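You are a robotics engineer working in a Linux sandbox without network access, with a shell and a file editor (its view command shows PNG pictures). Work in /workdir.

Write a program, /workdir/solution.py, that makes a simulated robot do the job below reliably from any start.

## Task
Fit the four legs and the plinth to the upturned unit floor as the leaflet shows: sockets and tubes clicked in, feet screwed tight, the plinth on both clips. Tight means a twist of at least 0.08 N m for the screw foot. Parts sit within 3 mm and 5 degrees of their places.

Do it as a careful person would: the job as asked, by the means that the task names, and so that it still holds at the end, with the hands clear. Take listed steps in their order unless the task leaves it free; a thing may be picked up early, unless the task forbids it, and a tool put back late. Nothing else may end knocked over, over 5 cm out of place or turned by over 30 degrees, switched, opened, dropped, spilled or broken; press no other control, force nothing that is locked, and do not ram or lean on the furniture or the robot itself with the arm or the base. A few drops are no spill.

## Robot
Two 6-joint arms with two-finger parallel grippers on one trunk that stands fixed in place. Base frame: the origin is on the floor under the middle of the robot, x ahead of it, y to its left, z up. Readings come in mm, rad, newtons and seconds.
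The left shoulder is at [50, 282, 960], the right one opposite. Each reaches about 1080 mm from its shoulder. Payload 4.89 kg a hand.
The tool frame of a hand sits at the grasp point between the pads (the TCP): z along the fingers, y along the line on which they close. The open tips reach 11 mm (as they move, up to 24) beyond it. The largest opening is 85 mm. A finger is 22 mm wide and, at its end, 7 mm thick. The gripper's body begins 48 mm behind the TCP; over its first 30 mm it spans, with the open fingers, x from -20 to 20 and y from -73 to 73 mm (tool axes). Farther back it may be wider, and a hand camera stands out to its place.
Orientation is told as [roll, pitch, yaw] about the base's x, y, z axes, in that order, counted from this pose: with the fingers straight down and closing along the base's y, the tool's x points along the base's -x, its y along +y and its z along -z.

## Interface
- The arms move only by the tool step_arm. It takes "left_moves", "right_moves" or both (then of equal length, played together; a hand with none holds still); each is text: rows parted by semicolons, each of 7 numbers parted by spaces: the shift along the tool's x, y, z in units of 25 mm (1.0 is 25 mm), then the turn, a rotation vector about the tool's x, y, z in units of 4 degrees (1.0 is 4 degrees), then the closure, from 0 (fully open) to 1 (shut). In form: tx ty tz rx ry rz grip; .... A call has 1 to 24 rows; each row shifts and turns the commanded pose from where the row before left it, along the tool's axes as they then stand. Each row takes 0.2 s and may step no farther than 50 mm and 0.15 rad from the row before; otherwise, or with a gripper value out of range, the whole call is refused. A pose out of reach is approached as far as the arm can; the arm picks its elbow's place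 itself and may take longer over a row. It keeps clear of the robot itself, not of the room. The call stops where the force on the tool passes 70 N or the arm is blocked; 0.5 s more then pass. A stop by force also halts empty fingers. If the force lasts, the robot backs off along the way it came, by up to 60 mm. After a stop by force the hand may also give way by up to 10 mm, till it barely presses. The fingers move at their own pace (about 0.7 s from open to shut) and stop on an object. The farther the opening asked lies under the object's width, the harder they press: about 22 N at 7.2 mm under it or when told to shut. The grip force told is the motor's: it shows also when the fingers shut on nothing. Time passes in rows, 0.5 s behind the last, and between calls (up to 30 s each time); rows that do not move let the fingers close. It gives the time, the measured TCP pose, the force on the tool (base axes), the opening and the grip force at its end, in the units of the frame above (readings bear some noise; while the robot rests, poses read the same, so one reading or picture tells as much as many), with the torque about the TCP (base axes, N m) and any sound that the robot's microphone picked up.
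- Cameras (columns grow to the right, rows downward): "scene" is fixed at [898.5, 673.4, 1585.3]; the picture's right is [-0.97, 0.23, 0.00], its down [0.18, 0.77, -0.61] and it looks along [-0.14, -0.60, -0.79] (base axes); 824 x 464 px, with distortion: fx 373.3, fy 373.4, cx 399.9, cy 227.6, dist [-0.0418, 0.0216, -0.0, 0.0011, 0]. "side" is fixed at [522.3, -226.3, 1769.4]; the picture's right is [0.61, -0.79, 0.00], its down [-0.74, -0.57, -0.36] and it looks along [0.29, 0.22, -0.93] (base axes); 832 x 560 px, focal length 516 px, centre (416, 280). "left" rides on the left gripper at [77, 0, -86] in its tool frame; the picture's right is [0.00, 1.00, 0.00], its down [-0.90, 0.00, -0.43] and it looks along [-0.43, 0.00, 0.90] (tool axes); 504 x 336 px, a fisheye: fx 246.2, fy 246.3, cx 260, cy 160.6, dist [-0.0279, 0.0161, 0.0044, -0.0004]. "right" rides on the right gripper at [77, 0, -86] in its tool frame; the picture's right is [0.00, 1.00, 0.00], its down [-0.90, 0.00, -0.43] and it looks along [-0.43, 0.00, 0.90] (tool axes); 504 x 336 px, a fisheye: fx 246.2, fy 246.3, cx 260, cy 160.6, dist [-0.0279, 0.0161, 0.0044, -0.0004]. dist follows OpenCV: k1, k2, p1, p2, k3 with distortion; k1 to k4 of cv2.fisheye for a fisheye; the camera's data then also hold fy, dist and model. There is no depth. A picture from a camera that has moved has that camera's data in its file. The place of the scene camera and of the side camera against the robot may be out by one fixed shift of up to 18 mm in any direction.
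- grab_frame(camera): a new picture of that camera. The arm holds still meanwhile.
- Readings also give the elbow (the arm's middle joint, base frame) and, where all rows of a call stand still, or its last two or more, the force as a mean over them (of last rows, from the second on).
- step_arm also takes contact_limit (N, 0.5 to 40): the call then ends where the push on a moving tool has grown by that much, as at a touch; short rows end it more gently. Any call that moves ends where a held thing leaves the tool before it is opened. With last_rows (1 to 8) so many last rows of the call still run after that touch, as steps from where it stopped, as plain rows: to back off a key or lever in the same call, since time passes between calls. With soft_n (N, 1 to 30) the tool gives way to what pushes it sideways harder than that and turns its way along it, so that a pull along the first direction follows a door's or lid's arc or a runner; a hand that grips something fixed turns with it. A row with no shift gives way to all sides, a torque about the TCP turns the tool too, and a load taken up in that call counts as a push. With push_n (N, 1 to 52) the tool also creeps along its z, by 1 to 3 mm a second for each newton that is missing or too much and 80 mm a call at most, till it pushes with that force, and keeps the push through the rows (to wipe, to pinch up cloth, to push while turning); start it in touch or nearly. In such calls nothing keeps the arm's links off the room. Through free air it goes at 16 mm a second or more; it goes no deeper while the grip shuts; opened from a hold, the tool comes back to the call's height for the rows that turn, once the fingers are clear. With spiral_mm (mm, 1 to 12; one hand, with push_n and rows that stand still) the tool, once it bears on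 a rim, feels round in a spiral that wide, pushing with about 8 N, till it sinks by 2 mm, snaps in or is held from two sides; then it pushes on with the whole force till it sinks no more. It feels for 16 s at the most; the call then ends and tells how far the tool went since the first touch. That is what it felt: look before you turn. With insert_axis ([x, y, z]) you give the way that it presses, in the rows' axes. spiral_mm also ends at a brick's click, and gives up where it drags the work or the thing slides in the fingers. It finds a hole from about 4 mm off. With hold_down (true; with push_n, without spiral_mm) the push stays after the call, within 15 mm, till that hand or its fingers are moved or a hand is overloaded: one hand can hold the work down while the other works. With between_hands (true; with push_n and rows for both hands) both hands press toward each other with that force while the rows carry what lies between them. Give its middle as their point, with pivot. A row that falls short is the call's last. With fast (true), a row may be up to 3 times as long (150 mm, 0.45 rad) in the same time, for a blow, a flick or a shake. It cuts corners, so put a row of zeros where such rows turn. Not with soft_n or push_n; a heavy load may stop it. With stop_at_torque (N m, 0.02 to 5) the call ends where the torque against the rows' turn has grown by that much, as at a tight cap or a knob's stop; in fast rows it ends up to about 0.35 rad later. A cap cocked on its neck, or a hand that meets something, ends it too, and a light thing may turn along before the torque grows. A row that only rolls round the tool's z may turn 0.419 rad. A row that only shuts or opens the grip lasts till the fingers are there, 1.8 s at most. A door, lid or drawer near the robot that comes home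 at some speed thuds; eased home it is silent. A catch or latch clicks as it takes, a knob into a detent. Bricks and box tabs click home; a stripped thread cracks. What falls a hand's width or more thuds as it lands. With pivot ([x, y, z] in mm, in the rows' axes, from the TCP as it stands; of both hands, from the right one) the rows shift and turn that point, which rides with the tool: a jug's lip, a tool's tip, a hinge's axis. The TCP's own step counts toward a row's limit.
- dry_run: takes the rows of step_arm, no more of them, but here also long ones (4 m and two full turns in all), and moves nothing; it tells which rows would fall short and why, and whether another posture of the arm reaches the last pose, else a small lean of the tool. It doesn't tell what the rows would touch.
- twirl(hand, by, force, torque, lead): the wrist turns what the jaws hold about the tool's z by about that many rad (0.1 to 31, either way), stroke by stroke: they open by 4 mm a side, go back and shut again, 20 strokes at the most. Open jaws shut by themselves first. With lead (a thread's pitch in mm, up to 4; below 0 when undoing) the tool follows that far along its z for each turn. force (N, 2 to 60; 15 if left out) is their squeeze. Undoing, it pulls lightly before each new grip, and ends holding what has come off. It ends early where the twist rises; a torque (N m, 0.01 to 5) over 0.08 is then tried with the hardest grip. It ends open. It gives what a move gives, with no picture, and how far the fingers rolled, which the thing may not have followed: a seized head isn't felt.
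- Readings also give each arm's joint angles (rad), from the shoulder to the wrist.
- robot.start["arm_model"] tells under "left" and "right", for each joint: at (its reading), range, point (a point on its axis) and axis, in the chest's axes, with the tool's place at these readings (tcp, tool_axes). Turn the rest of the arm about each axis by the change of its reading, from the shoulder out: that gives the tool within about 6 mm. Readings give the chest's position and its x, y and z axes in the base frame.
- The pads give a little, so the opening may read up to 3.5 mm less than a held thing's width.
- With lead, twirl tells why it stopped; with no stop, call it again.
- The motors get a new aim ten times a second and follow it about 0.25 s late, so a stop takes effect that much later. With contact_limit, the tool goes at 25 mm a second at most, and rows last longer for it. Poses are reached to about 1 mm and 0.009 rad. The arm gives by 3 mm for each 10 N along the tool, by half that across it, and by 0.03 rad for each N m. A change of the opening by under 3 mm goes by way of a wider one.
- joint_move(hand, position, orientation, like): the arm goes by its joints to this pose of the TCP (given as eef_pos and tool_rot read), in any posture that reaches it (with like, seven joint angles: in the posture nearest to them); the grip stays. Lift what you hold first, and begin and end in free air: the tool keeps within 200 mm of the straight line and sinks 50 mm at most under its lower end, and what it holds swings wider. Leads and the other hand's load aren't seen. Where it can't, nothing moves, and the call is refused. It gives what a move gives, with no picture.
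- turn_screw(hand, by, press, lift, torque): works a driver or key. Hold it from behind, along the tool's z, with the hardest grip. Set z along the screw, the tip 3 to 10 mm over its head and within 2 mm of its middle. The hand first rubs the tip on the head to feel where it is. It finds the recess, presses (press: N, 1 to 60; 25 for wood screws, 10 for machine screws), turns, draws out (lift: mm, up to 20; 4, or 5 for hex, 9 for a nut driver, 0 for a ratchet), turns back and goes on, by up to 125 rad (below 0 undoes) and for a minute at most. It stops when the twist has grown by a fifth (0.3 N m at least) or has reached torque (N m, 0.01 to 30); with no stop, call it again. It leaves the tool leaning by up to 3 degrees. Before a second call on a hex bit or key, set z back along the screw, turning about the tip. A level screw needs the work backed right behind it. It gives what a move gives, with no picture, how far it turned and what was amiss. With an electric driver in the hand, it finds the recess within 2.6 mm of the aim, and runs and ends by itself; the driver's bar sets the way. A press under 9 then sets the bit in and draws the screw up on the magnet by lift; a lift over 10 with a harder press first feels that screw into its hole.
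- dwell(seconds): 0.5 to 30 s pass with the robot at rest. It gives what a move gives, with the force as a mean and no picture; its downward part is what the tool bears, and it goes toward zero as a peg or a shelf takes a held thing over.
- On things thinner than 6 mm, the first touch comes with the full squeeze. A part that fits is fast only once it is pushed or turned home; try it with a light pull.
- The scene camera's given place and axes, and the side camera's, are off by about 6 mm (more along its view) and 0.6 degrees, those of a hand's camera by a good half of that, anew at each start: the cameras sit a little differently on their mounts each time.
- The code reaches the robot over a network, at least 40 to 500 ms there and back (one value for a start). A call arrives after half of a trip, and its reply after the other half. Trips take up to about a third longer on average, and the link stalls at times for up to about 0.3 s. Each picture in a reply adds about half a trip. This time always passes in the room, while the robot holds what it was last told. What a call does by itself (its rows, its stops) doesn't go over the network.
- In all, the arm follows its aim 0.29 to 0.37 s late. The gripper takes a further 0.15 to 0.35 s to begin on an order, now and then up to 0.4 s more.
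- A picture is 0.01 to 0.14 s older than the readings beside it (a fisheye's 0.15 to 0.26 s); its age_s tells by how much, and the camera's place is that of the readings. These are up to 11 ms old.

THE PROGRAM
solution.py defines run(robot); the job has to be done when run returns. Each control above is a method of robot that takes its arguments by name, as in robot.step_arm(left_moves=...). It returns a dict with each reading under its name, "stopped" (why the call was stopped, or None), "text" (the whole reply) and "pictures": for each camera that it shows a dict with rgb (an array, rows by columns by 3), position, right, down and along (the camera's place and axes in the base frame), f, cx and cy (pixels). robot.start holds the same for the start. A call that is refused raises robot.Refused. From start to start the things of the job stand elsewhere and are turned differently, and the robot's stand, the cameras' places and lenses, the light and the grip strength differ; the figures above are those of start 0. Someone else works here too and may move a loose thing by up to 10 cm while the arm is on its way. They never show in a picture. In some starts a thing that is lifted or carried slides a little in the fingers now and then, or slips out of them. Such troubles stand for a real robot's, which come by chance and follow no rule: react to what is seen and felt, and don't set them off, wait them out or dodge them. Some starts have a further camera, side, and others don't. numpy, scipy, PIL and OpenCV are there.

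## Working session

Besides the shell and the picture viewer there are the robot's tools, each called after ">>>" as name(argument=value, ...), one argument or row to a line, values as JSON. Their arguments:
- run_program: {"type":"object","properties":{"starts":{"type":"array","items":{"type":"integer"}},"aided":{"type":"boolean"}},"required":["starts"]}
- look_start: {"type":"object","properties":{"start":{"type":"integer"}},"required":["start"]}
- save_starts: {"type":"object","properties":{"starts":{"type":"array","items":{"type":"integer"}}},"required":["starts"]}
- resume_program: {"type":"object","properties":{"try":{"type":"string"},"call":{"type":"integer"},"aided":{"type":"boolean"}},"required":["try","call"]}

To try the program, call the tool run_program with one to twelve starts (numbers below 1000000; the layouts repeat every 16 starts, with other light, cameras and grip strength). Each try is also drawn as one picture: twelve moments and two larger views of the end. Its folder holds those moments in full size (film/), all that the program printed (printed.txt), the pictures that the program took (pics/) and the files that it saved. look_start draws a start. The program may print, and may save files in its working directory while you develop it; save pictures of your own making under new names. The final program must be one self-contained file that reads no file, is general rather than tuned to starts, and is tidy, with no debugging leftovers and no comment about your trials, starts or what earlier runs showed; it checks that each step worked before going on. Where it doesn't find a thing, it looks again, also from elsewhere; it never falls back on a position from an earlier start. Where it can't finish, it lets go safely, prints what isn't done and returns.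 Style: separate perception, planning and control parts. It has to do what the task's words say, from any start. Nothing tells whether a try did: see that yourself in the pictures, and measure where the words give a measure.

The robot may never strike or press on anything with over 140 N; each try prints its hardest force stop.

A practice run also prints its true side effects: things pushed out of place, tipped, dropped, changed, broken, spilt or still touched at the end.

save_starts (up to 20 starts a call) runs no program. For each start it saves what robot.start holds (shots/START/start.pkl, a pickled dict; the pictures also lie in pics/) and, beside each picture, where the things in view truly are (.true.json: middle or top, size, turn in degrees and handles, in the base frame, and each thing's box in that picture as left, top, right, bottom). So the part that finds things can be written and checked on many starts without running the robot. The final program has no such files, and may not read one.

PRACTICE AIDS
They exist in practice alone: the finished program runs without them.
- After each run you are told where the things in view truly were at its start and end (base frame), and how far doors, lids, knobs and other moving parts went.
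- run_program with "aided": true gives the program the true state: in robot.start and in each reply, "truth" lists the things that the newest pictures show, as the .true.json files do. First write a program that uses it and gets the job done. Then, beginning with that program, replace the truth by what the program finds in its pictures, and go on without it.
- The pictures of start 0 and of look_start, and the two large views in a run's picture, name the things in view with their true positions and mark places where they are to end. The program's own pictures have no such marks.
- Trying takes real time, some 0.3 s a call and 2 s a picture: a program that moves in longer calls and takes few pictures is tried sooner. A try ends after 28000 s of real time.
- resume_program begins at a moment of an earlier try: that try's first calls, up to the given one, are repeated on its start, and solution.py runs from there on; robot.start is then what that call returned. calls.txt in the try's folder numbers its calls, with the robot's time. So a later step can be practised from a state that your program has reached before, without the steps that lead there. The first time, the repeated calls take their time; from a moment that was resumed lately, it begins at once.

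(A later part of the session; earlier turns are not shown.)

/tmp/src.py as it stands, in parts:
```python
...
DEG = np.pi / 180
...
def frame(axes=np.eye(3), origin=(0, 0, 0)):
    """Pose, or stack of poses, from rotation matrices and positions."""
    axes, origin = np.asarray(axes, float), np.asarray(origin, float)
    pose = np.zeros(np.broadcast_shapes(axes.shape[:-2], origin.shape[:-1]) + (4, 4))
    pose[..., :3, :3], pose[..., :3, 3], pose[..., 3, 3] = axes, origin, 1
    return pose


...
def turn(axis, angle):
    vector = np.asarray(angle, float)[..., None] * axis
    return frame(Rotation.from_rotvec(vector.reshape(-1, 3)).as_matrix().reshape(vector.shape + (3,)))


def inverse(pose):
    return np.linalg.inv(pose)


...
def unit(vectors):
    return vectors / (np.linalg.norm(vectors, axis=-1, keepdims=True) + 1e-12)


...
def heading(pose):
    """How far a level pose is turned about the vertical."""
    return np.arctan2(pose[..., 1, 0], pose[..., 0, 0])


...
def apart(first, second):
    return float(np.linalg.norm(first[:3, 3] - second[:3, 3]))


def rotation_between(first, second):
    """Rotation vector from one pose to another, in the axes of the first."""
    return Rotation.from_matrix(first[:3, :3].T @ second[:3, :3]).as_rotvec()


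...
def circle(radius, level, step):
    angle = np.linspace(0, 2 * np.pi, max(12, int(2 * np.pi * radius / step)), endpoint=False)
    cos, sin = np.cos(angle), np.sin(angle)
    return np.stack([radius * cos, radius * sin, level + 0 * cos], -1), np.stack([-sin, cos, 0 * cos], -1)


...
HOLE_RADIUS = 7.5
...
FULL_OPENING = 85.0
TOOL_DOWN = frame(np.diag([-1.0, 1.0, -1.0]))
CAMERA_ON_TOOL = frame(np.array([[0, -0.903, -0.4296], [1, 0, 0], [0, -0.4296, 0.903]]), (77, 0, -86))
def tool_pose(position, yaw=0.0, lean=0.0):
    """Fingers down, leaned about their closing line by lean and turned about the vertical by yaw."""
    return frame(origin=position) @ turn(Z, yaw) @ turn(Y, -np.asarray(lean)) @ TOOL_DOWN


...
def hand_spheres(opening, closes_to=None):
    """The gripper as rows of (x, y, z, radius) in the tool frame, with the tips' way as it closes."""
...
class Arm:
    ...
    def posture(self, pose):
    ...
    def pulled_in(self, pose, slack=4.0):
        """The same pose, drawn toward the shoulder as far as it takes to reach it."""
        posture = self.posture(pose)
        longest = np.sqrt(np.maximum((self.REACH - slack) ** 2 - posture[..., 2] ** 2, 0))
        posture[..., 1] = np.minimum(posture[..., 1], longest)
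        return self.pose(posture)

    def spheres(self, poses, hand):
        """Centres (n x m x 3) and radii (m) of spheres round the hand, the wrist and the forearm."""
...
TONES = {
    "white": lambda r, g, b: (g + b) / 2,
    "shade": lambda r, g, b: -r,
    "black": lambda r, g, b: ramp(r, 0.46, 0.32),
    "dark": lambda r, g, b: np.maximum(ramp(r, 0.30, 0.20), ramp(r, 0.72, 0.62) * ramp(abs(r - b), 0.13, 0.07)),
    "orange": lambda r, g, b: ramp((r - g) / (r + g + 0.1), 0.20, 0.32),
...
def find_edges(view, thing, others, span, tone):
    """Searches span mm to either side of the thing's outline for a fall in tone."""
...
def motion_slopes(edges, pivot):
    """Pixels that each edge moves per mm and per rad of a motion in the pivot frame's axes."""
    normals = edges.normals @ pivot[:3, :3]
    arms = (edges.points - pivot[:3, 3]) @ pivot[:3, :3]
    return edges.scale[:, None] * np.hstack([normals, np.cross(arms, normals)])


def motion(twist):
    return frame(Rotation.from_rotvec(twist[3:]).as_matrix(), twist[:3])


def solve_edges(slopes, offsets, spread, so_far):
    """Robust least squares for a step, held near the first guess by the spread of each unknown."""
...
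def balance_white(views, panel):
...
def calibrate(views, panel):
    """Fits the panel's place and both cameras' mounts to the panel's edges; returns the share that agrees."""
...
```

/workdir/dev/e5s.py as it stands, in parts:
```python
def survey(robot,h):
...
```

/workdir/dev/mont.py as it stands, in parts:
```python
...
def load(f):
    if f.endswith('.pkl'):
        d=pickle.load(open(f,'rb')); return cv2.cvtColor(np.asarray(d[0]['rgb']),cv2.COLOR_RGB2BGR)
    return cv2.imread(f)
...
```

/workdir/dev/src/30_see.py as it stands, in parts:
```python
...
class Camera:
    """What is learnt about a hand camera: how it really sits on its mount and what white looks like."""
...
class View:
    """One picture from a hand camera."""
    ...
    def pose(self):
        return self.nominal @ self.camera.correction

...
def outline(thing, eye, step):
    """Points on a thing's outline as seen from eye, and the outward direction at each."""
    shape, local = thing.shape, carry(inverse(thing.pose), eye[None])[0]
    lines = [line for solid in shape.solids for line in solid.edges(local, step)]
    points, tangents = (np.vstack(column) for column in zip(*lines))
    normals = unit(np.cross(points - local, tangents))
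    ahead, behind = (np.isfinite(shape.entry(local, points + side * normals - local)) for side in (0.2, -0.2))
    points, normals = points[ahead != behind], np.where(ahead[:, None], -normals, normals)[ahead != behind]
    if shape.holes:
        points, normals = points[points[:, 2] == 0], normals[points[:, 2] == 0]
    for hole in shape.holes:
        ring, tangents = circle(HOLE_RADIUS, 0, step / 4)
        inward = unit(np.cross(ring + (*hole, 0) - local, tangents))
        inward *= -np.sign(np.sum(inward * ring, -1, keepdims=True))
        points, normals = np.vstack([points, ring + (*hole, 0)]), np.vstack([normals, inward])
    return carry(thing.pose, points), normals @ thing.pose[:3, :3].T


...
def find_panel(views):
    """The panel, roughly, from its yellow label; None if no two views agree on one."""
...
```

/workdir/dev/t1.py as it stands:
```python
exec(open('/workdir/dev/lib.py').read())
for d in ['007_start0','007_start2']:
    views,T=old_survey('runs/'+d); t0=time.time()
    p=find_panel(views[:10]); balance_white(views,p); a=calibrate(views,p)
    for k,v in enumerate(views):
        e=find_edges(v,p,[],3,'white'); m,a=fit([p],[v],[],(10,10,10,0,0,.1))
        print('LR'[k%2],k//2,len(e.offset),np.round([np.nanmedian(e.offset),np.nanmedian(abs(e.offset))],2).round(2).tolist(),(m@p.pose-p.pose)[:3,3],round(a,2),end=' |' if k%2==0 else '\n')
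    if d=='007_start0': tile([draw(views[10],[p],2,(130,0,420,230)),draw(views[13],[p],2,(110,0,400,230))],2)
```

View /workdir/pics/m.png

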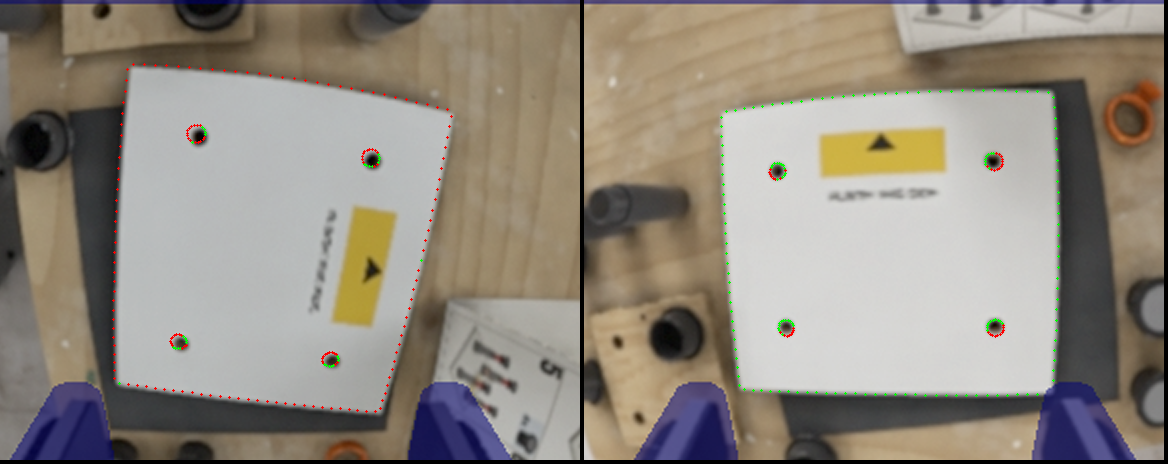

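```bash
cd /workdir/dev/src; python - <<'EOF'
f='30_see.py'; s=open(f).read()
s=s.replace('''        ring, tangents = circle(HOLE_RADIUS, 0, step / 4)
        inward = unit(np.cross(ring + (*hole, 0) - local, tangents))
        inward *= -np.sign(np.sum(inward * ring, -1, keepdims=True))
        points, normals = np.vstack([points, ring + (*hole, 0)]), np.vstack([normals, inward])
''','''        ring, tangents = circle(HOLE_RADIUS, 0, step / 4)
        near = ring @ (local - (*hole, 0)) > 0
        points = np.vstack([points, ring[near] + (*hole, 0)])
        normals = np.vstack([normals, unit(np.cross(tangents, ring + (*hole, 0) - local))[near]])
''')
open(f,'w').write(s)
EOF
cat > 50_control.py <<'EOF'


# ======================================================================================
# Control
# ======================================================================================

ROW_SHIFT, ROW_TURN, ROW_ROLL = 45.0, 0.14, 0.40
ROWS_PER_CALL = 24


def line(start, end, step=ROW_SHIFT, angle=ROW_TURN):
    """Poses along the straight way from start (left out) to end, one for each row."""
    vector = rotation_between(start, end)
    count = int(max(1, np.ceil(apart(start, end) / step), np.ceil(np.linalg.norm(vector) / angle)))
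    shares = np.arange(1, count + 1)[:, None] / count
    axes = start[:3, :3] @ Rotation.from_rotvec(shares * vector).as_matrix()
    return list(frame(axes, start[:3, 3] + shares * (end[:3, 3] - start[:3, 3])))


class Link:
    """The robot, its latest readings and what it has heard since the last motion began."""

    def __init__(self, robot):
        self.robot, self.reading, self.heard = robot, robot.start, ""

    def play(self, paths, rest=0, **options):
        """Takes each hand along its poses, a row for each; returns why it stopped, or None."""
        count = max(map(len, paths.values())) + rest
        rows = {hand.name + "_moves": hand.rows(path, count) for hand, path in paths.items()}
        self.heard = ""
        for first in range(0, count, ROWS_PER_CALL):
            moves = {name: "; ".join(texts[first:first + ROWS_PER_CALL]) for name, texts in rows.items()}
            self.reading = self.robot.step_arm(**moves, **options)
            self.heard += str(self.reading.get("heard") or "")
            if self.reading["stopped"]:
                break
        return self.reading["stopped"]


class Hand(Arm):
    """One arm with its gripper and its camera."""

    def __init__(self, name, link):
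        super().__init__(name, link.reading)
        self.link, self.camera, self.closure = link, Camera(), 0.0

    def read(self, name):
        return np.array(self.link.reading[f"{self.name}_{name}"], float)

    @property
    def place(self):
        return frame(Rotation.from_euler("xyz", self.read("tool_rot")).as_matrix(), self.read("eef_pos")) @ TOOL_DOWN

    @property
    def opening(self):
        return float(self.read("width"))

    def rows(self, path, count):
        poses = [self.place] + list(path)
        poses += poses[-1:] * (count + 1 - len(poses))
        steps = [(*(inverse(a) @ b)[:3, 3] / 25, *rotation_between(a, b) / (4 * DEG), self.closure)
                 for a, b in zip(poses, poses[1:])]
        return [" ".join(f"{number:.4f}" for number in step) for step in steps]

    def follow(self, path, rest=0, **options):
        return self.link.play({self: path}, rest, **options)

    def move(self, pose, step=ROW_SHIFT, rest=0, **options):
        return self.follow(line(self.place, pose, step), rest, **options)

    def set_opening(self, opening):
        """Sets what the fingers are told in all rows from now on."""
        self.closure = float(np.clip(1 - opening / FULL_OPENING, 0, 1))

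    def grip(self, opening):
        self.set_opening(opening)
        self.follow([], rest=1)

    def look(self):
        picture = self.link.robot.grab_frame(camera=self.name)["pictures"][self.name]
        return View(picture, self.camera, self.opening)
EOF
cd /workdir; cat > dev/collect.py <<'EOF'
import pickle
SURVEY = ((330, 300, 0, 0), (560, 180, 0, 0), (730, 430, 0, 0), (870, 220, 0, 14), (860, 400, -90, 0), (600, 200, -90, 0), (400, 500, -60, 0))
def run(robot):
    link=Link(robot); hands=[Hand(n,link) for n in ('left','right')]; log=[]
    def look(h):
        p=robot.grab_frame(camera=h.name)['pictures'][h.name]; log.append((h.name,p,h.opening)); return View(p,h.camera,h.opening)
    link.play({h:line(h.place,tool_pose([*h.place[:2,3],1090])) for h in hands})
    views=[]
    for x,y,yaw,lean in SURVEY:
        link.play({h:line(h.place,tool_pose([x,y*h.side,1090],yaw*h.side*DEG,lean*DEG)) for h in hands},rest=3)
        views+=[look(h) for h in hands]
    panel=find_panel(views)
    for h in hands:
        for yaw,lean,az in ((-160,20,20),(-70,32,-30),(60,15,-10)):
            R=turn(Z,az*h.side*DEG)@tool_pose([0,0,0],0,lean*DEG)@turn(Z,-(yaw-az)*h.side*DEG)
            c=R@CAMERA_ON_TOOL; d=c[:3,2]-0.2*c[:3,1]
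            p=panel.pose[:3,3]-d*(1060+c[2,3]-panel.pose[2,3])/-d[2]-c[:3,3]
            T=h.pulled_in(frame(R[:3,:3],p),15)
            a,b=h.posture(h.place),h.posture(T)
            path=[]; cur=h.place
            for q in h.pose(np.linspace(a,b,6))[1:]: path+=line(cur,q); cur=q
            h.follow(path,rest=3); views.append(look(h))
            if apart(h.place,T)>3: print('short',h.name,yaw,apart(h.place,T))
        h.move(tool_pose([450,520*h.side,1090]))
    T=robot.grab_frame(camera='side')['truth']+[None]+robot.start['truth']
    pickle.dump((log,T,{k:v for k,v in robot.start.items() if k!='pictures'}),open('survey.pkl','wb'))
EOF
cat dev/src/*.py dev/collect.py > solution.py; python dev/t1.py >/dev/null; python - <<'EOF'
exec(open('/workdir/dev/lib.py').read())
st=pickle.load(open('shots/0/start.pkl','rb'))
for n in ('left','right'):
    h=Hand(n,Link(type('R',(),{'start':st})()))
    print(h.posture(h.place).round(3).tolist(), abs(h.pose(h.posture(h.place))-h.place).max())
    T=tool_pose([700,100,800],1.0,0.5)@turn(Z,.7); print(abs(h.pose(h.posture(T))-T).max())
    c,r=h.spheres(h.place[None],hand_spheres(85)); print(c.shape,c[0,-16:][[0,8,11,15]],h.read('elbow'))
EOF
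```

```text
[-0.076, 415.641, 291.1, 0.0, 0.0, -0.076] 1.1368683772161603e-13
1.1368683772161603e-13
(1, 80, 3) [[ 474.3  388.7 1251.1]
 [ 179.7  411.1 1356.2]
 [ 467.5  299.  1251.1]
 [ 563.9  247.5 1251.1]] [ 107.2  409.9 1381.4]
[0.011, 405.989, 277.9, 0.0, 0.0, 0.011] 1.1368683772161603e-13
1.1368683772161603e-13
(1, 80, 3) [[ 465.9 -415.4 1237.9]
 [ 174.5 -418.6 1353.9]
 [ 464.9 -325.4 1237.9]
 [ 564.4 -280.3 1237.9]] [ 102.3 -412.8 1381.2]
```

>>> run_program(
  starts=[0,1,2,3,4,6,7,8,9,10,13,14],
  aided=true,
)

```text
start 0: the program ran to its end; ended at 60 s after 37 calls; force stops 0; side effects: none; picture: runs/010_start0/film.png
truly, at the start (base frame, mm): unit floor panel middle [835.0, 85.0, 731.0], turned -97.0 degrees; plinth clip middle [927.0, -158.0, 735.0], turned -134.0 degrees; plinth clip middle [919.0, -269.0, 735.0], turned 164.0 degrees; sage plinth middle [810.0, -351.0, 796.0], turned -180.0 degrees; leg socket middle [745.0, 458.0, 741.0], turned 5.0 degrees; leg socket middle [893.0, 445.0, 741.0], turned -141.0 degrees; leg socket middle [634.0, 196.0, 741.0], turned 84.0 degrees; leg socket middle [785.0, 305.0, 747.0], turned -90.0 degrees; leg tube middle [916.0, 292.0, 782.0], turned 166.0 degrees; leg tube middle [914.0, 364.0, 782.0], turned 7.0 degrees; leg tube middle [618.0, 313.0, 782.0], turned 9.0 degrees; leg tube middle [979.0, 444.0, 782.0], turned -141.0 degrees; screw foot middle [665.0, -151.0, 741.0], turned 100.0 degrees; screw foot middle [679.0, -273.0, 741.0], turned -56.0 degrees; screw foot middle [753.0, -150.0, 741.0], turned -27.0 degrees; screw foot middle [799.0, -270.0, 741.0], turned 62.0 degrees
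truly, at the end (base frame, mm): unit floor panel middle [835.0, 85.0, 731.0], turned -97.0 degrees; plinth clip middle [927.0, -158.0, 735.0], turned -134.0 degrees; plinth clip middle [919.0, -269.0, 735.0], turned 164.0 degrees; sage plinth middle [810.0, -351.0, 796.0], turned -180.0 degrees; leg socket middle [745.0, 458.0, 741.0], turned 5.0 degrees; leg socket middle [893.0, 445.0, 741.0], turned -141.0 degrees; leg socket middle [634.0, 196.0, 741.0], turned 84.0 degrees; leg socket middle [785.0, 305.0, 747.0], turned -90.0 degrees; leg tube middle [916.0, 292.0, 782.0], turned 166.0 degrees; leg tube middle [914.0, 364.0, 782.0], turned 7.0 degrees; leg tube middle [618.0, 313.0, 782.0], turned 9.0 degrees; leg tube middle [979.0, 444.0, 782.0], turned -141.0 degrees; screw foot middle [665.0, -151.0, 741.0], turned 100.0 degrees; screw foot middle [679.0, -273.0, 741.0], turned -56.0 degrees; screw foot middle [753.0, -150.0, 741.0], turned -27.0 degrees; screw foot middle [799.0, -270.0, 741.0], turned 62.0 degrees

start 1: the program ran to its end; ended at 59 s after 37 calls; force stops 0; side effects: none; picture: runs/010_start1/film.png
truly, at the start (base frame, mm): unit floor panel middle [710.0, 0.0, 731.0], turned -90.0 degrees; plinth clip middle [787.0, -220.0, 735.0], turned 97.0 degrees; plinth clip middle [824.0, -318.0, 735.0], turned -77.0 degrees; sage plinth middle [710.0, -401.0, 796.0], turned -180.0 degrees; leg socket middle [575.0, 467.0, 741.0], turned 62.0 degrees; leg socket middle [588.0, 191.0, 742.0], turned -80.0 degrees; leg socket middle [685.0, 345.0, 747.0], turned -90.0 degrees; leg socket middle [595.0, 345.0, 747.0], turned 103.0 degrees; leg tube middle [910.0, 163.0, 782.0], turned 146.0 degrees; leg tube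 middle [883.0, 286.0, 782.0], turned -169.0 degrees; leg tube middle [797.0, 406.0, 782.0], turned -43.0 degrees; leg tube middle [947.0, 350.0, 782.0], turned 115.0 degrees; screw foot middle [572.0, -221.0, 741.0], turned 37.0 degrees; screw foot middle [584.0, -316.0, 741.0], turned -138.0 degrees; screw foot middle [701.0, -217.0, 741.0], turned -114.0 degrees; screw foot middle [673.0, -311.0, 741.0], turned -104.0 degrees
truly, at the end (base frame, mm): unit floor panel middle [710.0, 0.0, 731.0], turned -90.0 degrees; plinth clip middle [787.0, -220.0, 735.0], turned 97.0 degrees; plinth clip middle [824.0, -318.0, 735.0], turned -77.0 degrees; sage plinth middle [710.0, -401.0, 796.0], turned -180.0 degrees; leg socket middle [575.0, 467.0, 741.0], turned 62.0 degrees; leg socket middle [588.0, 191.0, 742.0], turned -80.0 degrees; leg socket middle [685.0, 345.0, 747.0], turned -90.0 degrees; leg socket middle [595.0, 345.0, 747.0], turned 103.0 degrees; leg tube middle [910.0, 163.0, 782.0], turned 146.0 degrees; leg tube middle [883.0, 286.0, 782.0], turned -169.0 degrees; leg tube middle [797.0, 406.0, 782.0], turned -43.0 degrees; leg tube middle [947.0, 350.0, 782.0], turned 115.0 degrees; screw foot middle [572.0, -221.0, 741.0], turned 37.0 degrees; screw foot middle [584.0, -316.0, 741.0], turned -138.0 degrees; screw foot middle [701.0, -217.0, 741.0], turned -114.0 degrees; screw foot middle [673.0, -311.0, 741.0], turned -104.0 degrees
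short right -160 5.69783396062988

start 2: the program ran to its end; ended at 76 s after 37 calls; force stops 0; side effects: none; picture: runs/010_start2/film.png
truly, at the start (base frame, mm): unit floor panel middle [823.0, 24.0, 731.0], turned -90.0 degrees; plinth clip middle [859.0, -189.0, 735.0], turned 107.0 degrees; plinth clip middle [958.0, -287.0, 735.0], turned 92.0 degrees; sage plinth middle [810.0, -351.0, 796.0], turned -180.0 degrees; leg socket middle [692.0, 463.0, 741.0], turned 105.0 degrees; leg socket middle [634.0, 323.0, 741.0], turned 45.0 degrees; leg socket middle [784.0, 453.0, 742.0], turned 1.0 degrees; leg socket middle [840.0, 249.0, 741.0], turned 93.0 degrees; leg tube middle [1101.0, 232.0, 782.0], turned -128.0 degrees; leg tube middle [629.0, 182.0, 782.0], turned -91.0 degrees; leg tube middle [971.0, 370.0, 782.0], turned 150.0 degrees; leg tube middle [1084.0, 420.0, 782.0], turned 137.0 degrees; screw foot middle [630.0, 32.0, 741.0], turned 4.0 degrees; screw foot middle [692.0, -275.0, 741.0], turned -53.0 degrees; screw foot middle [718.0, -184.0, 741.0], turned 69.0 degrees; screw foot middle [792.0, -290.0, 741.0], turned -86.0 degrees
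truly, at the end (base frame, mm): unit floor panel middle [823.0, 24.0, 731.0], turned -90.0 degrees; plinth clip middle [859.0, -189.0, 735.0], turned 107.0 degrees; plinth clip middle [958.0, -287.0, 735.0], turned 92.0 degrees; sage plinth middle [810.0, -351.0, 796.0], turned -180.0 degrees; leg socket middle [692.0, 463.0, 741.0], turned 105.0 degrees; leg socket middle [634.0, 323.0, 741.0], turned 45.0 degrees; leg socket middle [784.0, 453.0, 742.0], turned 1.0 degrees; leg socket middle [840.0, 249.0, 741.0], turned 93.0 degrees; leg tube middle [1101.0, 232.0, 782.0], turned -128.0 degrees; leg tube middle [629.0, 182.0, 782.0], turned -91.0 degrees; leg tube middle [971.0, 370.0, 782.0], turned 150.0 degrees; leg tube middle [1084.0, 420.0, 782.0], turned 137.0 degrees; screw foot middle [630.0, 32.0, 741.0], turned 4.0 degrees; screw foot middle [692.0, -275.0, 741.0], turned -53.0 degrees; screw foot middle [718.0, -184.0, 741.0], turned 69.0 degrees; screw foot middle [792.0, -290.0, 741.0], turned -86.0 degrees
short left -160 5.678121058512169
short left -70 3.6382592418846302
short right -160 4.335965581124389

start 3: the program ran to its end; ended at 62 s after 37 calls; force stops 0; side effects: none; picture: runs/010_start3/film.png
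truly, at the start (base frame, mm): unit floor panel middle [714.0, -29.0, 731.0], turned -88.0 degrees; plinth clip middle [822.0, -276.0, 735.0], turned 68.0 degrees; plinth clip middle [780.0, -387.0, 735.0], turned -106.0 degrees; sage plinth middle [710.0, -451.0, 796.0], turned -180.0 degrees; leg socket middle [593.0, 367.0, 741.0], turned -108.0 degrees; leg socket middle [595.0, 205.0, 747.0], turned -90.0 degrees; leg socket middle [689.0, 374.0, 741.0], turned -154.0 degrees; leg socket middle [739.0, 252.0, 741.0], turned -98.0 degrees; leg tube middle [945.0, 113.0, 782.0], turned -155.0 degrees; leg tube middle [767.0, 322.0, 782.0], turned 5.0 degrees; leg tube middle [821.0, 195.0, 782.0], turned -46.0 degrees; leg tube middle [931.0, 355.0, 782.0], turned -171.0 degrees; screw foot middle [681.0, -290.0, 741.0], turned -114.0 degrees; screw foot middle [575.0, -293.0, 741.0], turned -13.0 degrees; screw foot middle [527.0, -212.0, 741.0], turned -83.0 degrees; screw foot middle [691.0, -382.0, 741.0], turned -74.0 degrees
truly, at the end (base frame, mm): unit floor panel middle [714.0, -29.0, 731.0], turned -88.0 degrees; plinth clip middle [822.0, -276.0, 735.0], turned 68.0 degrees; plinth clip middle [780.0, -387.0, 735.0], turned -106.0 degrees; sage plinth middle [710.0, -451.0, 796.0], turned -180.0 degrees; leg socket middle [593.0, 367.0, 741.0], turned -108.0 degrees; leg socket middle [595.0, 205.0, 747.0], turned -90.0 degrees; leg socket middle [689.0, 374.0, 741.0], turned -154.0 degrees; leg socket middle [739.0, 252.0, 741.0], turned -98.0 degrees; leg tube middle [945.0, 113.0, 782.0], turned -155.0 degrees; leg tube middle [767.0, 322.0, 782.0], turned 5.0 degrees; leg tube middle [821.0, 195.0, 782.0], turned -46.0 degrees; leg tube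 middle [931.0, 355.0, 782.0], turned -171.0 degrees; screw foot middle [681.0, -290.0, 741.0], turned -114.0 degrees; screw foot middle [575.0, -293.0, 741.0], turned -13.0 degrees; screw foot middle [527.0, -212.0, 741.0], turned -83.0 degrees; screw foot middle [691.0, -382.0, 741.0], turned -74.0 degrees
short left -160 3.517036860847902
short right -160 3.400517442589405

start 4: the program ran to its end; ended at 61 s after 37 calls; force stops 0; side effects: none; picture: runs/010_start4/film.png
truly, at the start (base frame, mm): unit floor panel middle [817.0, 153.0, 731.0], turned -89.0 degrees; plinth clip middle [885.0, -57.0, 735.0], turned -98.0 degrees; plinth clip middle [837.0, -164.0, 735.0], turned 133.0 degrees; sage plinth middle [810.0, -251.0, 796.0], turned -180.0 degrees; leg socket middle [841.0, 503.0, 741.0], turned -92.0 degrees; leg socket middle [632.0, 352.0, 741.0], turned -100.0 degrees; leg socket middle [894.0, 369.0, 741.0], turned -103.0 degrees; leg socket middle [1028.0, 393.0, 741.0], turned 86.0 degrees; leg tube middle [1005.0, 199.0, 782.0], turned 11.0 degrees; leg tube middle [1029.0, 497.0, 782.0], turned 37.0 degrees; leg tube middle [756.0, 584.0, 782.0], turned 113.0 degrees; leg tube middle [830.0, 576.0, 782.0], turned 166.0 degrees; screw foot middle [616.0, 177.0, 741.0], turned -140.0 degrees; screw foot middle [637.0, -163.0, 741.0], turned -166.0 degrees; screw foot middle [761.0, -56.0, 741.0], turned -163.0 degrees; screw foot middle [633.0, -52.0, 741.0], turned -180.0 degrees
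truly, at the end (base frame, mm): unit floor panel middle [817.0, 153.0, 731.0], turned -89.0 degrees; plinth clip middle [885.0, -57.0, 735.0], turned -98.0 degrees; plinth clip middle [837.0, -164.0, 735.0], turned 133.0 degrees; sage plinth middle [810.0, -251.0, 796.0], turned -180.0 degrees; leg socket middle [841.0, 503.0, 741.0], turned -92.0 degrees; leg socket middle [632.0, 352.0, 741.0], turned -100.0 degrees; leg socket middle [894.0, 369.0, 741.0], turned -103.0 degrees; leg socket middle [1028.0, 393.0, 741.0], turned 86.0 degrees; leg tube middle [1005.0, 199.0, 782.0], turned 11.0 degrees; leg tube middle [1029.0, 497.0, 782.0], turned 37.0 degrees; leg tube middle [756.0, 584.0, 782.0], turned 113.0 degrees; leg tube middle [830.0, 576.0, 782.0], turned 166.0 degrees; screw foot middle [616.0, 177.0, 741.0], turned -140.0 degrees; screw foot middle [637.0, -163.0, 741.0], turned -166.0 degrees; screw foot middle [761.0, -56.0, 741.0], turned -163.0 degrees; screw foot middle [633.0, -52.0, 741.0], turned -180.0 degrees
short right -160 6.465109739075948
short right -70 3.208190306183018

start 6: the program ran to its end; ended at 68 s after 37 calls; force stops 0; side effects: none; picture: runs/010_start6/film.png
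truly, at the start (base frame, mm): unit floor panel middle [810.0, 0.0, 731.0], turned -90.0 degrees; plinth clip middle [927.0, -207.0, 735.0], turned -118.0 degrees; plinth clip middle [917.0, -335.0, 735.0], turned 87.0 degrees; sage plinth middle [810.0, -401.0, 796.0], turned -180.0 degrees; leg socket middle [625.0, 358.0, 741.0], turned -21.0 degrees; leg socket middle [695.0, 255.0, 747.0], turned -90.0 degrees; leg socket middle [910.0, 297.0, 741.0], turned 141.0 degrees; leg socket middle [919.0, 406.0, 741.0], turned -28.0 degrees; leg tube middle [619.0, 191.0, 782.0], turned -12.0 degrees; leg tube middle [722.0, 429.0, 782.0], turned -104.0 degrees; leg tube middle [771.0, 190.0, 782.0], turned 60.0 degrees; leg tube middle [996.0, 320.0, 782.0], turned 95.0 degrees; screw foot middle [705.0, -215.0, 741.0], turned -90.0 degrees; screw foot middle [646.0, -318.0, 741.0], turned -117.0 degrees; screw foot middle [821.0, -236.0, 741.0], turned -154.0 degrees; screw foot middle [769.0, -322.0, 741.0], turned 98.0 degrees
truly, at the end (base frame, mm): unit floor panel middle [810.0, 0.0, 731.0], turned -90.0 degrees; plinth clip middle [927.0, -207.0, 735.0], turned -118.0 degrees; plinth clip middle [917.0, -335.0, 735.0], turned 87.0 degrees; sage plinth middle [810.0, -401.0, 796.0], turned -180.0 degrees; leg socket middle [625.0, 358.0, 741.0], turned -21.0 degrees; leg socket middle [695.0, 255.0, 747.0], turned -90.0 degrees; leg socket middle [910.0, 297.0, 741.0], turned 141.0 degrees; leg socket middle [919.0, 406.0, 741.0], turned -28.0 degrees; leg tube middle [619.0, 191.0, 782.0], turned -12.0 degrees; leg tube middle [722.0, 429.0, 782.0], turned -104.0 degrees; leg tube middle [771.0, 190.0, 782.0], turned 60.0 degrees; leg tube middle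 [996.0, 320.0, 782.0], turned 95.0 degrees; screw foot middle [705.0, -215.0, 741.0], turned -90.0 degrees; screw foot middle [646.0, -318.0, 741.0], turned -117.0 degrees; screw foot middle [821.0, -236.0, 741.0], turned -154.0 degrees; screw foot middle [769.0, -322.0, 741.0], turned 98.0 degrees
short right -160 3.6255048907411243

start 7: the program ran to its end; ended at 72 s after 37 calls; force stops 0; side effects: none; picture: runs/010_start7/film.png
truly, at the start (base frame, mm): unit floor panel middle [760.0, 0.0, 731.0], turned -90.0 degrees; plinth clip middle [877.0, -236.0, 735.0], turned 179.0 degrees; plinth clip middle [851.0, -323.0, 735.0], turned -88.0 degrees; sage plinth middle [760.0, -401.0, 796.0], turned -180.0 degrees; leg socket middle [573.0, 406.0, 741.0], turned 154.0 degrees; leg socket middle [588.0, 206.0, 742.0], turned 37.0 degrees; leg socket middle [754.0, 405.0, 741.0], turned 0.0 degrees; leg socket middle [794.0, 283.0, 741.0], turned -61.0 degrees; leg tube middle [910.0, 196.0, 782.0], turned 79.0 degrees; leg tube middle [844.0, 424.0, 782.0], turned -97.0 degrees; leg tube middle [870.0, 333.0, 782.0], turned 88.0 degrees; leg tube middle [954.0, 344.0, 782.0], turned -175.0 degrees; screw foot middle [626.0, -196.0, 741.0], turned -103.0 degrees; screw foot middle [664.0, -285.0, 741.0], turned -3.0 degrees; screw foot middle [793.0, -213.0, 741.0], turned -136.0 degrees; screw foot middle [765.0, -318.0, 741.0], turned -97.0 degrees
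truly, at the end (base frame, mm): unit floor panel middle [760.0, 0.0, 731.0], turned -90.0 degrees; plinth clip middle [877.0, -236.0, 735.0], turned 179.0 degrees; plinth clip middle [851.0, -323.0, 735.0], turned -88.0 degrees; sage plinth middle [760.0, -401.0, 796.0], turned -180.0 degrees; leg socket middle [573.0, 406.0, 741.0], turned 154.0 degrees; leg socket middle [588.0, 206.0, 742.0], turned 37.0 degrees; leg socket middle [754.0, 405.0, 741.0], turned 0.0 degrees; leg socket middle [794.0, 283.0, 741.0], turned -61.0 degrees; leg tube middle [910.0, 196.0, 782.0], turned 79.0 degrees; leg tube middle [844.0, 424.0, 782.0], turned -97.0 degrees; leg tube middle [870.0, 333.0, 782.0], turned 88.0 degrees; leg tube middle [954.0, 344.0, 782.0], turned -175.0 degrees; screw foot middle [626.0, -196.0, 741.0], turned -103.0 degrees; screw foot middle [664.0, -285.0, 741.0], turned -3.0 degrees; screw foot middle [793.0, -213.0, 741.0], turned -136.0 degrees; screw foot middle [765.0, -318.0, 741.0], turned -97.0 degrees
short left -160 3.210737657433516
short left -70 3.073186695359108

start 8: the program ran to its end; ended at 63 s after 37 calls; force stops 0; side effects: none; picture: runs/010_start8/film.png
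truly, at the start (base frame, mm): unit floor panel middle [818.0, -28.0, 731.0], turned -84.0 degrees; plinth clip middle [911.0, -281.0, 735.0], turned -129.0 degrees; plinth clip middle [927.0, -365.0, 735.0], turned -82.0 degrees; sage plinth middle [810.0, -451.0, 796.0], turned -180.0 degrees; leg socket middle [655.0, 363.0, 741.0], turned -78.0 degrees; leg socket middle [695.0, 205.0, 747.0], turned -90.0 degrees; leg socket middle [785.0, 390.0, 741.0], turned 117.0 degrees; leg socket middle [1031.0, 164.0, 741.0], turned -149.0 degrees; leg tube middle [613.0, -11.0, 782.0], turned -102.0 degrees; leg tube middle [868.0, 179.0, 782.0], turned 23.0 degrees; leg tube middle [887.0, 310.0, 782.0], turned 171.0 degrees; leg tube middle [1085.0, 256.0, 782.0], turned -70.0 degrees; screw foot middle [799.0, -263.0, 741.0], turned 92.0 degrees; screw foot middle [719.0, -317.0, 741.0], turned 12.0 degrees; screw foot middle [616.0, -253.0, 741.0], turned -118.0 degrees; screw foot middle [820.0, -343.0, 741.0], turned -99.0 degrees
truly, at the end (base frame, mm): unit floor panel middle [818.0, -28.0, 731.0], turned -84.0 degrees; plinth clip middle [911.0, -281.0, 735.0], turned -129.0 degrees; plinth clip middle [927.0, -365.0, 735.0], turned -82.0 degrees; sage plinth middle [810.0, -451.0, 796.0], turned -180.0 degrees; leg socket middle [655.0, 363.0, 741.0], turned -78.0 degrees; leg socket middle [695.0, 205.0, 747.0], turned -90.0 degrees; leg socket middle [785.0, 390.0, 741.0], turned 117.0 degrees; leg socket middle [1031.0, 164.0, 741.0], turned -149.0 degrees; leg tube middle [613.0, -11.0, 782.0], turned -102.0 degrees; leg tube middle [868.0, 179.0, 782.0], turned 23.0 degrees; leg tube middle [887.0, 310.0, 782.0], turned 171.0 degrees; leg tube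 middle [1085.0, 256.0, 782.0], turned -70.0 degrees; screw foot middle [799.0, -263.0, 741.0], turned 92.0 degrees; screw foot middle [719.0, -317.0, 741.0], turned 12.0 degrees; screw foot middle [616.0, -253.0, 741.0], turned -118.0 degrees; screw foot middle [820.0, -343.0, 741.0], turned -99.0 degrees
short left -160 4.413424765368695
short right -160 6.668369770830415

start 9: the program ran to its end; ended at 69 s after 37 calls; force stops 0; side effects: none; picture: runs/010_start9/film.png
truly, at the start (base frame, mm): unit floor panel middle [645.0, -73.0, 731.0], turned -5.0 degrees; plinth clip middle [855.0, 23.0, 735.0], turned 3.0 degrees; plinth clip middle [992.0, -92.0, 735.0], turned -79.0 degrees; sage plinth middle [1051.0, -90.0, 796.0], turned -90.0 degrees; leg socket middle [310.0, -15.0, 741.0], turned 177.0 degrees; leg socket middle [404.0, -263.0, 741.0], turned 11.0 degrees; leg socket middle [334.0, 90.0, 741.0], turned 177.0 degrees; leg socket middle [429.0, 85.0, 741.0], turned 0.0 degrees; leg tube middle [420.0, -36.0, 782.0], turned -10.0 degrees; leg tube middle [269.0, 173.0, 782.0], turned 19.0 degrees; leg tube middle [218.0, -232.0, 782.0], turned 15.0 degrees; leg tube middle [410.0, 155.0, 782.0], turned 25.0 degrees; screw foot middle [870.0, -227.0, 741.0], turned 121.0 degrees; screw foot middle [970.0, -205.0, 741.0], turned -52.0 degrees; screw foot middle [854.0, -141.0, 741.0], turned -5.0 degrees; screw foot middle [867.0, -60.0, 741.0], turned -14.0 degrees
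truly, at the end (base frame, mm): unit floor panel middle [645.0, -73.0, 731.0], turned -5.0 degrees; plinth clip middle [855.0, 23.0, 735.0], turned 3.0 degrees; plinth clip middle [992.0, -92.0, 735.0], turned -79.0 degrees; sage plinth middle [1051.0, -90.0, 796.0], turned -90.0 degrees; leg socket middle [310.0, -15.0, 741.0], turned 177.0 degrees; leg socket middle [404.0, -263.0, 741.0], turned 11.0 degrees; leg socket middle [334.0, 90.0, 741.0], turned 177.0 degrees; leg socket middle [429.0, 85.0, 741.0], turned 0.0 degrees; leg tube middle [420.0, -36.0, 782.0], turned -10.0 degrees; leg tube middle [269.0, 173.0, 782.0], turned 19.0 degrees; leg tube middle [218.0, -232.0, 782.0], turned 15.0 degrees; leg tube middle [410.0, 155.0, 782.0], turned 25.0 degrees; screw foot middle [870.0, -227.0, 741.0], turned 121.0 degrees; screw foot middle [970.0, -205.0, 741.0], turned -52.0 degrees; screw foot middle [854.0, -141.0, 741.0], turned -5.0 degrees; screw foot middle [867.0, -60.0, 741.0], turned -14.0 degrees
short right -160 4.03430194930138

start 10: the program ran to its end; ended at 63 s after 37 calls; force stops 0; side effects: none; picture: runs/010_start10/film.png
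truly, at the start (base frame, mm): unit floor panel middle [810.0, 50.0, 731.0], turned -90.0 degrees; plinth clip middle [635.0, -185.0, 735.0], turned 55.0 degrees; plinth clip middle [877.0, -256.0, 735.0], turned -60.0 degrees; sage plinth middle [810.0, -351.0, 796.0], turned -180.0 degrees; leg socket middle [641.0, 391.0, 741.0], turned 83.0 degrees; leg socket middle [640.0, 278.0, 741.0], turned -37.0 degrees; leg socket middle [810.0, 247.0, 741.0], turned -31.0 degrees; leg socket middle [998.0, 240.0, 741.0], turned -74.0 degrees; leg tube middle [751.0, 486.0, 782.0], turned 10.0 degrees; leg tube middle [892.0, 286.0, 782.0], turned -62.0 degrees; leg tube middle [1038.0, 158.0, 782.0], turned -7.0 degrees; leg tube middle [962.0, 452.0, 782.0], turned 48.0 degrees; screw foot middle [629.0, -62.0, 741.0], turned 93.0 degrees; screw foot middle [712.0, -279.0, 741.0], turned -121.0 degrees; screw foot middle [738.0, -169.0, 741.0], turned 133.0 degrees; screw foot middle [898.0, -165.0, 741.0], turned -92.0 degrees
truly, at the end (base frame, mm): unit floor panel middle [810.0, 50.0, 731.0], turned -90.0 degrees; plinth clip middle [635.0, -185.0, 735.0], turned 55.0 degrees; plinth clip middle [877.0, -256.0, 735.0], turned -60.0 degrees; sage plinth middle [810.0, -351.0, 796.0], turned -180.0 degrees; leg socket middle [641.0, 391.0, 741.0], turned 83.0 degrees; leg socket middle [640.0, 278.0, 741.0], turned -37.0 degrees; leg socket middle [810.0, 247.0, 741.0], turned -31.0 degrees; leg socket middle [998.0, 240.0, 741.0], turned -74.0 degrees; leg tube middle [751.0, 486.0, 782.0], turned 10.0 degrees; leg tube middle [892.0, 286.0, 782.0], turned -62.0 degrees; leg tube middle [1038.0, 158.0, 782.0], turned -7.0 degrees; leg tube middle [962.0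, 452.0, 782.0], turned 48.0 degrees; screw foot middle [629.0, -62.0, 741.0], turned 93.0 degrees; screw foot middle [712.0, -279.0, 741.0], turned -121.0 degrees; screw foot middle [738.0, -169.0, 741.0], turned 133.0 degrees; screw foot middle [898.0, -165.0, 741.0], turned -92.0 degrees

start 13: the program ran to its end; ended at 65 s after 37 calls; force stops 0; side effects: none; picture: runs/010_start13/film.png
truly, at the start (base frame, mm): unit floor panel middle [760.0, 100.0, 731.0], turned -90.0 degrees; plinth clip middle [887.0, -146.0, 735.0], turned 45.0 degrees; plinth clip middle [849.0, -238.0, 735.0], turned -160.0 degrees; sage plinth middle [760.0, -301.0, 796.0], turned -180.0 degrees; leg socket middle [618.0, 518.0, 741.0], turned -52.0 degrees; leg socket middle [645.0, 355.0, 747.0], turned -90.0 degrees; leg socket middle [975.0, 357.0, 741.0], turned 145.0 degrees; leg socket middle [725.0, 518.0, 741.0], turned -75.0 degrees; leg tube middle [585.0, 179.0, 783.0], turned 103.0 degrees; leg tube middle [830.0, 346.0, 782.0], turned 175.0 degrees; leg tube middle [793.0, 442.0, 782.0], turned 162.0 degrees; leg tube middle [893.0, 458.0, 782.0], turned -170.0 degrees; screw foot middle [636.0, -118.0, 741.0], turned -34.0 degrees; screw foot middle [666.0, -220.0, 741.0], turned -73.0 degrees; screw foot middle [788.0, -110.0, 741.0], turned -99.0 degrees; screw foot middle [750.0, -214.0, 741.0], turned -86.0 degrees
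truly, at the end (base frame, mm): unit floor panel middle [760.0, 100.0, 731.0], turned -90.0 degrees; plinth clip middle [887.0, -146.0, 735.0], turned 45.0 degrees; plinth clip middle [849.0, -238.0, 735.0], turned -160.0 degrees; sage plinth middle [760.0, -301.0, 796.0], turned -180.0 degrees; leg socket middle [618.0, 518.0, 741.0], turned -52.0 degrees; leg socket middle [645.0, 355.0, 747.0], turned -90.0 degrees; leg socket middle [975.0, 357.0, 741.0], turned 145.0 degrees; leg socket middle [725.0, 518.0, 741.0], turned -75.0 degrees; leg tube middle [585.0, 179.0, 783.0], turned 103.0 degrees; leg tube middle [830.0, 346.0, 782.0], turned 175.0 degrees; leg tube middle [793.0, 442.0, 782.0], turned 162.0 degrees; leg tube middle [893.0, 458.0, 782.0], turned -170.0 degrees; screw foot middle [636.0, -118.0, 741.0], turned -34.0 degrees; screw foot middle [666.0, -220.0, 741.0], turned -73.0 degrees; screw foot middle [788.0, -110.0, 741.0], turned -99.0 degrees; screw foot middle [750.0, -214.0, 741.0], turned -86.0 degrees
short left -70 4.902743827420967
short right -160 3.4719604968622884
short right -70 3.7153266204925024

start 14: the program ran to its end; ended at 61 s after 37 calls; force stops 0; side effects: none; picture: runs/010_start14/film.png
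truly, at the start (base frame, mm): unit floor panel middle [725.0, 17.0, 731.0], turned -178.0 degrees; plinth clip middle [804.0, -202.0, 735.0], turned 8.0 degrees; plinth clip middle [827.0, -313.0, 735.0], turned 171.0 degrees; sage plinth middle [760.0, -401.0, 796.0], turned -180.0 degrees; leg socket middle [645.0, 345.0, 747.0], turned -90.0 degrees; leg socket middle [572.0, 225.0, 741.0], turned 112.0 degrees; leg socket middle [721.0, 411.0, 741.0], turned -171.0 degrees; leg socket middle [1084.0, 181.0, 741.0], turned 27.0 degrees; leg tube middle [809.0, 303.0, 782.0], turned 106.0 degrees; leg tube middle [974.0, 73.0, 782.0], turned 5.0 degrees; leg tube middle [966.0, 154.0, 782.0], turned -18.0 degrees; leg tube middle [816.0, 395.0, 782.0], turned -178.0 degrees; screw foot middle [605.0, -204.0, 741.0], turned 23.0 degrees; screw foot middle [629.0, -330.0, 741.0], turned 60.0 degrees; screw foot middle [725.0, -215.0, 741.0], turned -82.0 degrees; screw foot middle [731.0, -330.0, 741.0], turned -61.0 degrees
truly, at the end (base frame, mm): unit floor panel middle [725.0, 17.0, 731.0], turned -178.0 degrees; plinth clip middle [804.0, -202.0, 735.0], turned 8.0 degrees; plinth clip middle [827.0, -313.0, 735.0], turned 171.0 degrees; sage plinth middle [760.0, -401.0, 796.0], turned -180.0 degrees; leg socket middle [645.0, 345.0, 747.0], turned -90.0 degrees; leg socket middle [572.0, 225.0, 741.0], turned 112.0 degrees; leg socket middle [721.0, 411.0, 741.0], turned -171.0 degrees; leg socket middle [1084.0, 181.0, 741.0], turned 27.0 degrees; leg tube middle [809.0, 303.0, 782.0], turned 106.0 degrees; leg tube middle [974.0, 73.0, 782.0], turned 5.0 degrees; leg tube middle [966.0, 154.0, 782.0], turned -18.0 degrees; leg tube middle [816.0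, 395.0, 782.0], turned -178.0 degrees; screw foot middle [605.0, -204.0, 741.0], turned 23.0 degrees; screw foot middle [629.0, -330.0, 741.0], turned 60.0 degrees; screw foot middle [725.0, -215.0, 741.0], turned -82.0 degrees; screw foot middle [731.0, -330.0, 741.0], turned -61.0 degrees
short right -160 3.6348988514468976
```

```bash
cd /workdir; cat >> dev/lib.py <<'EOF'
STARTS=[0,1,2,3,4,6,7,8,9,10,13,14]
def survey_data(s):
    log,T,st=pickle.load(open(f'/workdir/runs/010_start{s}/survey.pkl','rb'))
    cams={'left':Camera(),'right':Camera()}
    seen={}
    for t in T:
        if t: seen[(t['name'],tuple(t['centre']))]=t
    return [View(p,cams[h],w) for h,p,w in log],list(seen.values()),st
def calibrated(s):
    views,T,st=survey_data(s); p=find_panel(views[:14]); balance_white(views,p); a=calibrate(views,p); return views,T,st,p,a
EOF
cat > dev/t1.py <<'EOF'
exec(open('/workdir/dev/lib.py').read())
np.set_printoptions(precision=2)
for g in (1,2.2):
  TONES['white']=lambda r,gg,b:((gg+b)/2)**g
  for s in STARTS:
    views,T,st,p,a=calibrated(s); t=[t for t in T if 'panel' in t['name']][0]
    E=[find_edges(v,p,[],3,'white').offset for v in views]; o=np.concatenate(E)
    print(s,p.pose[:3,3]-t['centre']-[0,0,9],round(heading(p.pose)/DEG-t['yaw'],2),round(a,2),np.array([np.nanmedian(o),np.nanmedian(abs(o)),max(np.nanmedian(abs(e)) for e in E if len(e)>50)]),*[v.camera.correction[:3,3].round(1) for v in views[:2]])
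EOF
python dev/t1.py
```

```text
0 [-0.86 -0.48 -0.12] -0.43 0.94 [0.06 0.18 0.28] [ 1.2 -1.2 -7.2] [-0.1 -0.7 -1.5]
1 [-0.45  0.16  0.01] 0.0 0.98 [0.06 0.18 0.54] [2.2 0.8 2.2] [ 0.9  1.8 -1.1]
2 [-0.14  0.14  0.25] 0.25 0.96 [0.04 0.18 0.26] [ 1.7 -0.7 -1.5] [ 0.5 -0.3  2.3]
3 [-0.38  0.22  0.67] 0.08 0.95 [0.09 0.21 0.72] [ 0.7  3.1 -2.4] [ 2.5 -0.4  7.9]
4 [-0.57 -0.97 -1.65] 0.01 0.98 [0.03 0.15 0.46] [ 1.2  0.8 -4.1] [-0.4 -1.  -3.3]
6 [ 0.32  0.27 -0.31] -0.02 0.99 [0.04 0.16 0.22] [ 1.6 -0.1  1.6] [ 1.1  2.4 -1.6]
7 [-1.1   0.32  0.39] -0.06 0.98 [0.06 0.2  0.53] [3.1 3.4 6.7] [ 2.2  2.4 -3. ]
8 [-1.12  0.12  1.64] -0.22 0.97 [0.05 0.19 0.31] [-0.6 -0.7  5.2] [-2.1 -0.1  2.9]
9 [-0.76 -1.26  0.31] 0.41 0.97 [0.06 0.17 0.28] [1.3 4.2 2. ] [-0.2 -2.5 -2.3]
10 [ 0.    0.41 -0.17] 0.04 1.0 [0.03 0.13 0.21] [ 0.6 -0.1  1.5] [-0.3 -0.  -1.5]
13 [-0.2   0.67 -0.17] 0.04 0.98 [0.04 0.17 0.31] [ 0.4 -0.9 -1.2] [-0.  -1.2 -0.3]
14 [-0.53  0.37  0.1 ] 0.43 0.96 [0.05 0.19 0.58] [ 4.8 -3.7 -2.2] [ 1.1 -0.1  1.5]
0 [-0.31 -0.44 -2.11] -0.45 1.0 [-0.01  0.13  0.22] [ 1.3 -1.  -7.8] [ 0.7 -0.6 -2.1]
1 [-0.37  0.24 -1.48] -0.01 1.0 [-0.02  0.12  0.22] [0.9 1.9 1.8] [ 2.3  2.9 -2.3]
2 [ 0.11 -0.12 -1.44] 0.15 1.0 [-0.01  0.12  0.18] [ 0.6  0.1 -2. ] [1.2 0.  1.7]
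3 [ 0.02  0.45 -1.53] 0.06 1.0 [-0.02  0.13  0.25] [-0.4  3.8 -2.7] [2.8 0.2 8.1]
4 [-0.48 -1.01 -2.46] 0.03 1.0 [-0.02  0.12  0.23] [ 1.   2.  -4.9] [ 1.3 -0.4 -5.3]
6 [ 0.12  0.19 -1.37] -0.02 0.99 [-0.01  0.11  0.22] [1.  0.6 1. ] [ 1.9  2.7 -1.9]
7 [-0.83  0.22 -1.39] -0.06 1.0 [-0.01  0.14  0.23] [3.3 4.8 6. ] [ 2.7  3.1 -3.1]
8 [-0.68  0.22 -0.78] -0.27 0.99 [-0.01  0.13  0.17] [-1.  -0.   5.3] [-1.5 -0.   3.3]
9 [-0.74 -0.98 -1.61] 0.39 0.99 [-0.02  0.14  0.25] [0.5 4.6 1.4] [ 1.  -1.6 -2.7]
10 [-0.01  0.34 -1.43] 0.04 1.0 [-0.02  0.12  0.19] [0.7 0.6 1.2] [ 0.4  0.3 -1.7]
13 [-0.05  0.7  -1.99] 0.0 1.0 [-0.02  0.14  0.31] [ 0.1 -0.5 -1. ] [ 1.2 -0.3 -1.2]
14 [-0.33  0.4  -2.03] 0.46 1.0 [-0.01  0.14  0.23] [ 4.  -3.4 -3.2] [2.2 0.4 1.6]
```

```bash
cd /workdir; cat > dev/t1.py <<'EOF'
exec(open('/workdir/dev/lib.py').read())
np.set_printoptions(precision=2)
def calibrate2(views, panel, sb):
    cameras = list({view.camera: None for view in views})
    spread = np.concatenate([[30, 30, 30, 0, 0, 0.2]] + [[3, 3, 6, 0.006, 0.006, 0.006]] * len(cameras)+[[sb]])
    twist, first = np.zeros(len(spread)), panel.pose
    for span in (12, 10, 6, 4, 3, 3, 3):
        slopes, offsets = [], []
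        for view in views:
            edges = find_edges(view, panel, [], span, "white")
            block = np.zeros((len(edges.offset), 1 + len(cameras), 6))
            block[:, 0] = motion_slopes(edges, panel.pose)
            block[:, 1 + cameras.index(view.camera)] = -motion_slopes(edges, view.pose)
            slopes.append(np.c_[block.reshape(-1, len(spread)-1),np.ones(len(block))])
            offsets.append(edges.offset-twist[-1])
        slopes, offsets = np.vstack(slopes), np.concatenate(offsets)
        twist += solve_edges(slopes, offsets, spread, twist)
        panel.pose = first @ motion(twist[:6])
        for camera, error in zip(cameras, twist[6:-1].reshape(-1, 6)):
            camera.correction = motion(error)
    return twist[-1],np.nanmedian(abs(offsets))
for g,sb in ((1,1),(1.5,0),(1.5,1),(2.2,1)):
  TONES['white']=lambda r,gg,b:((gg+b)/2)**g
  out=[]
  for s in STARTS:
    views,T,st=survey_data(s); p=find_panel(views[:14]); balance_white(views,p); b=calibrate2(views,p,sb); t=[t for t in T if 'panel' in t['name']][0]
    out.append([*(p.pose[:3,3]-t['centre']-[0,0,9]),*b])
  out=np.array(out); print(g,sb,out.mean(0),out.std(0),out[:,2])
EOF
python dev/t1.py
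```

```text
1 1 [-0.36 -0.02 -1.42  0.41  0.15] [0.32 0.55 0.31 0.07 0.01] [-1.39 -1.75 -1.45 -1.64 -2.02 -1.3  -1.71 -0.87 -1.21 -1.05 -1.19 -1.46]
1.5 0 [-0.37  0.02 -0.68  0.    0.13] [0.31 0.54 0.27 0.   0.01] [-0.47 -0.67 -0.59 -0.58 -1.43 -0.62 -0.79 -0.25 -0.5  -0.67 -0.82 -0.74]
1.5 1 [-0.35  0.02 -1.16  0.12  0.14] [0.3  0.54 0.29 0.06 0.01] [-1.14 -1.29 -1.3  -1.26 -1.73 -0.88 -1.49 -0.78 -0.96 -0.69 -1.06 -1.28]
2.2 1 [-0.33  0.02 -1.   -0.14  0.14] [0.3  0.52 0.3  0.04 0.01] [-1.15 -0.88 -0.77 -1.3  -1.22 -0.93 -1.24 -0.6  -0.97 -0.37 -1.03 -1.47]
```

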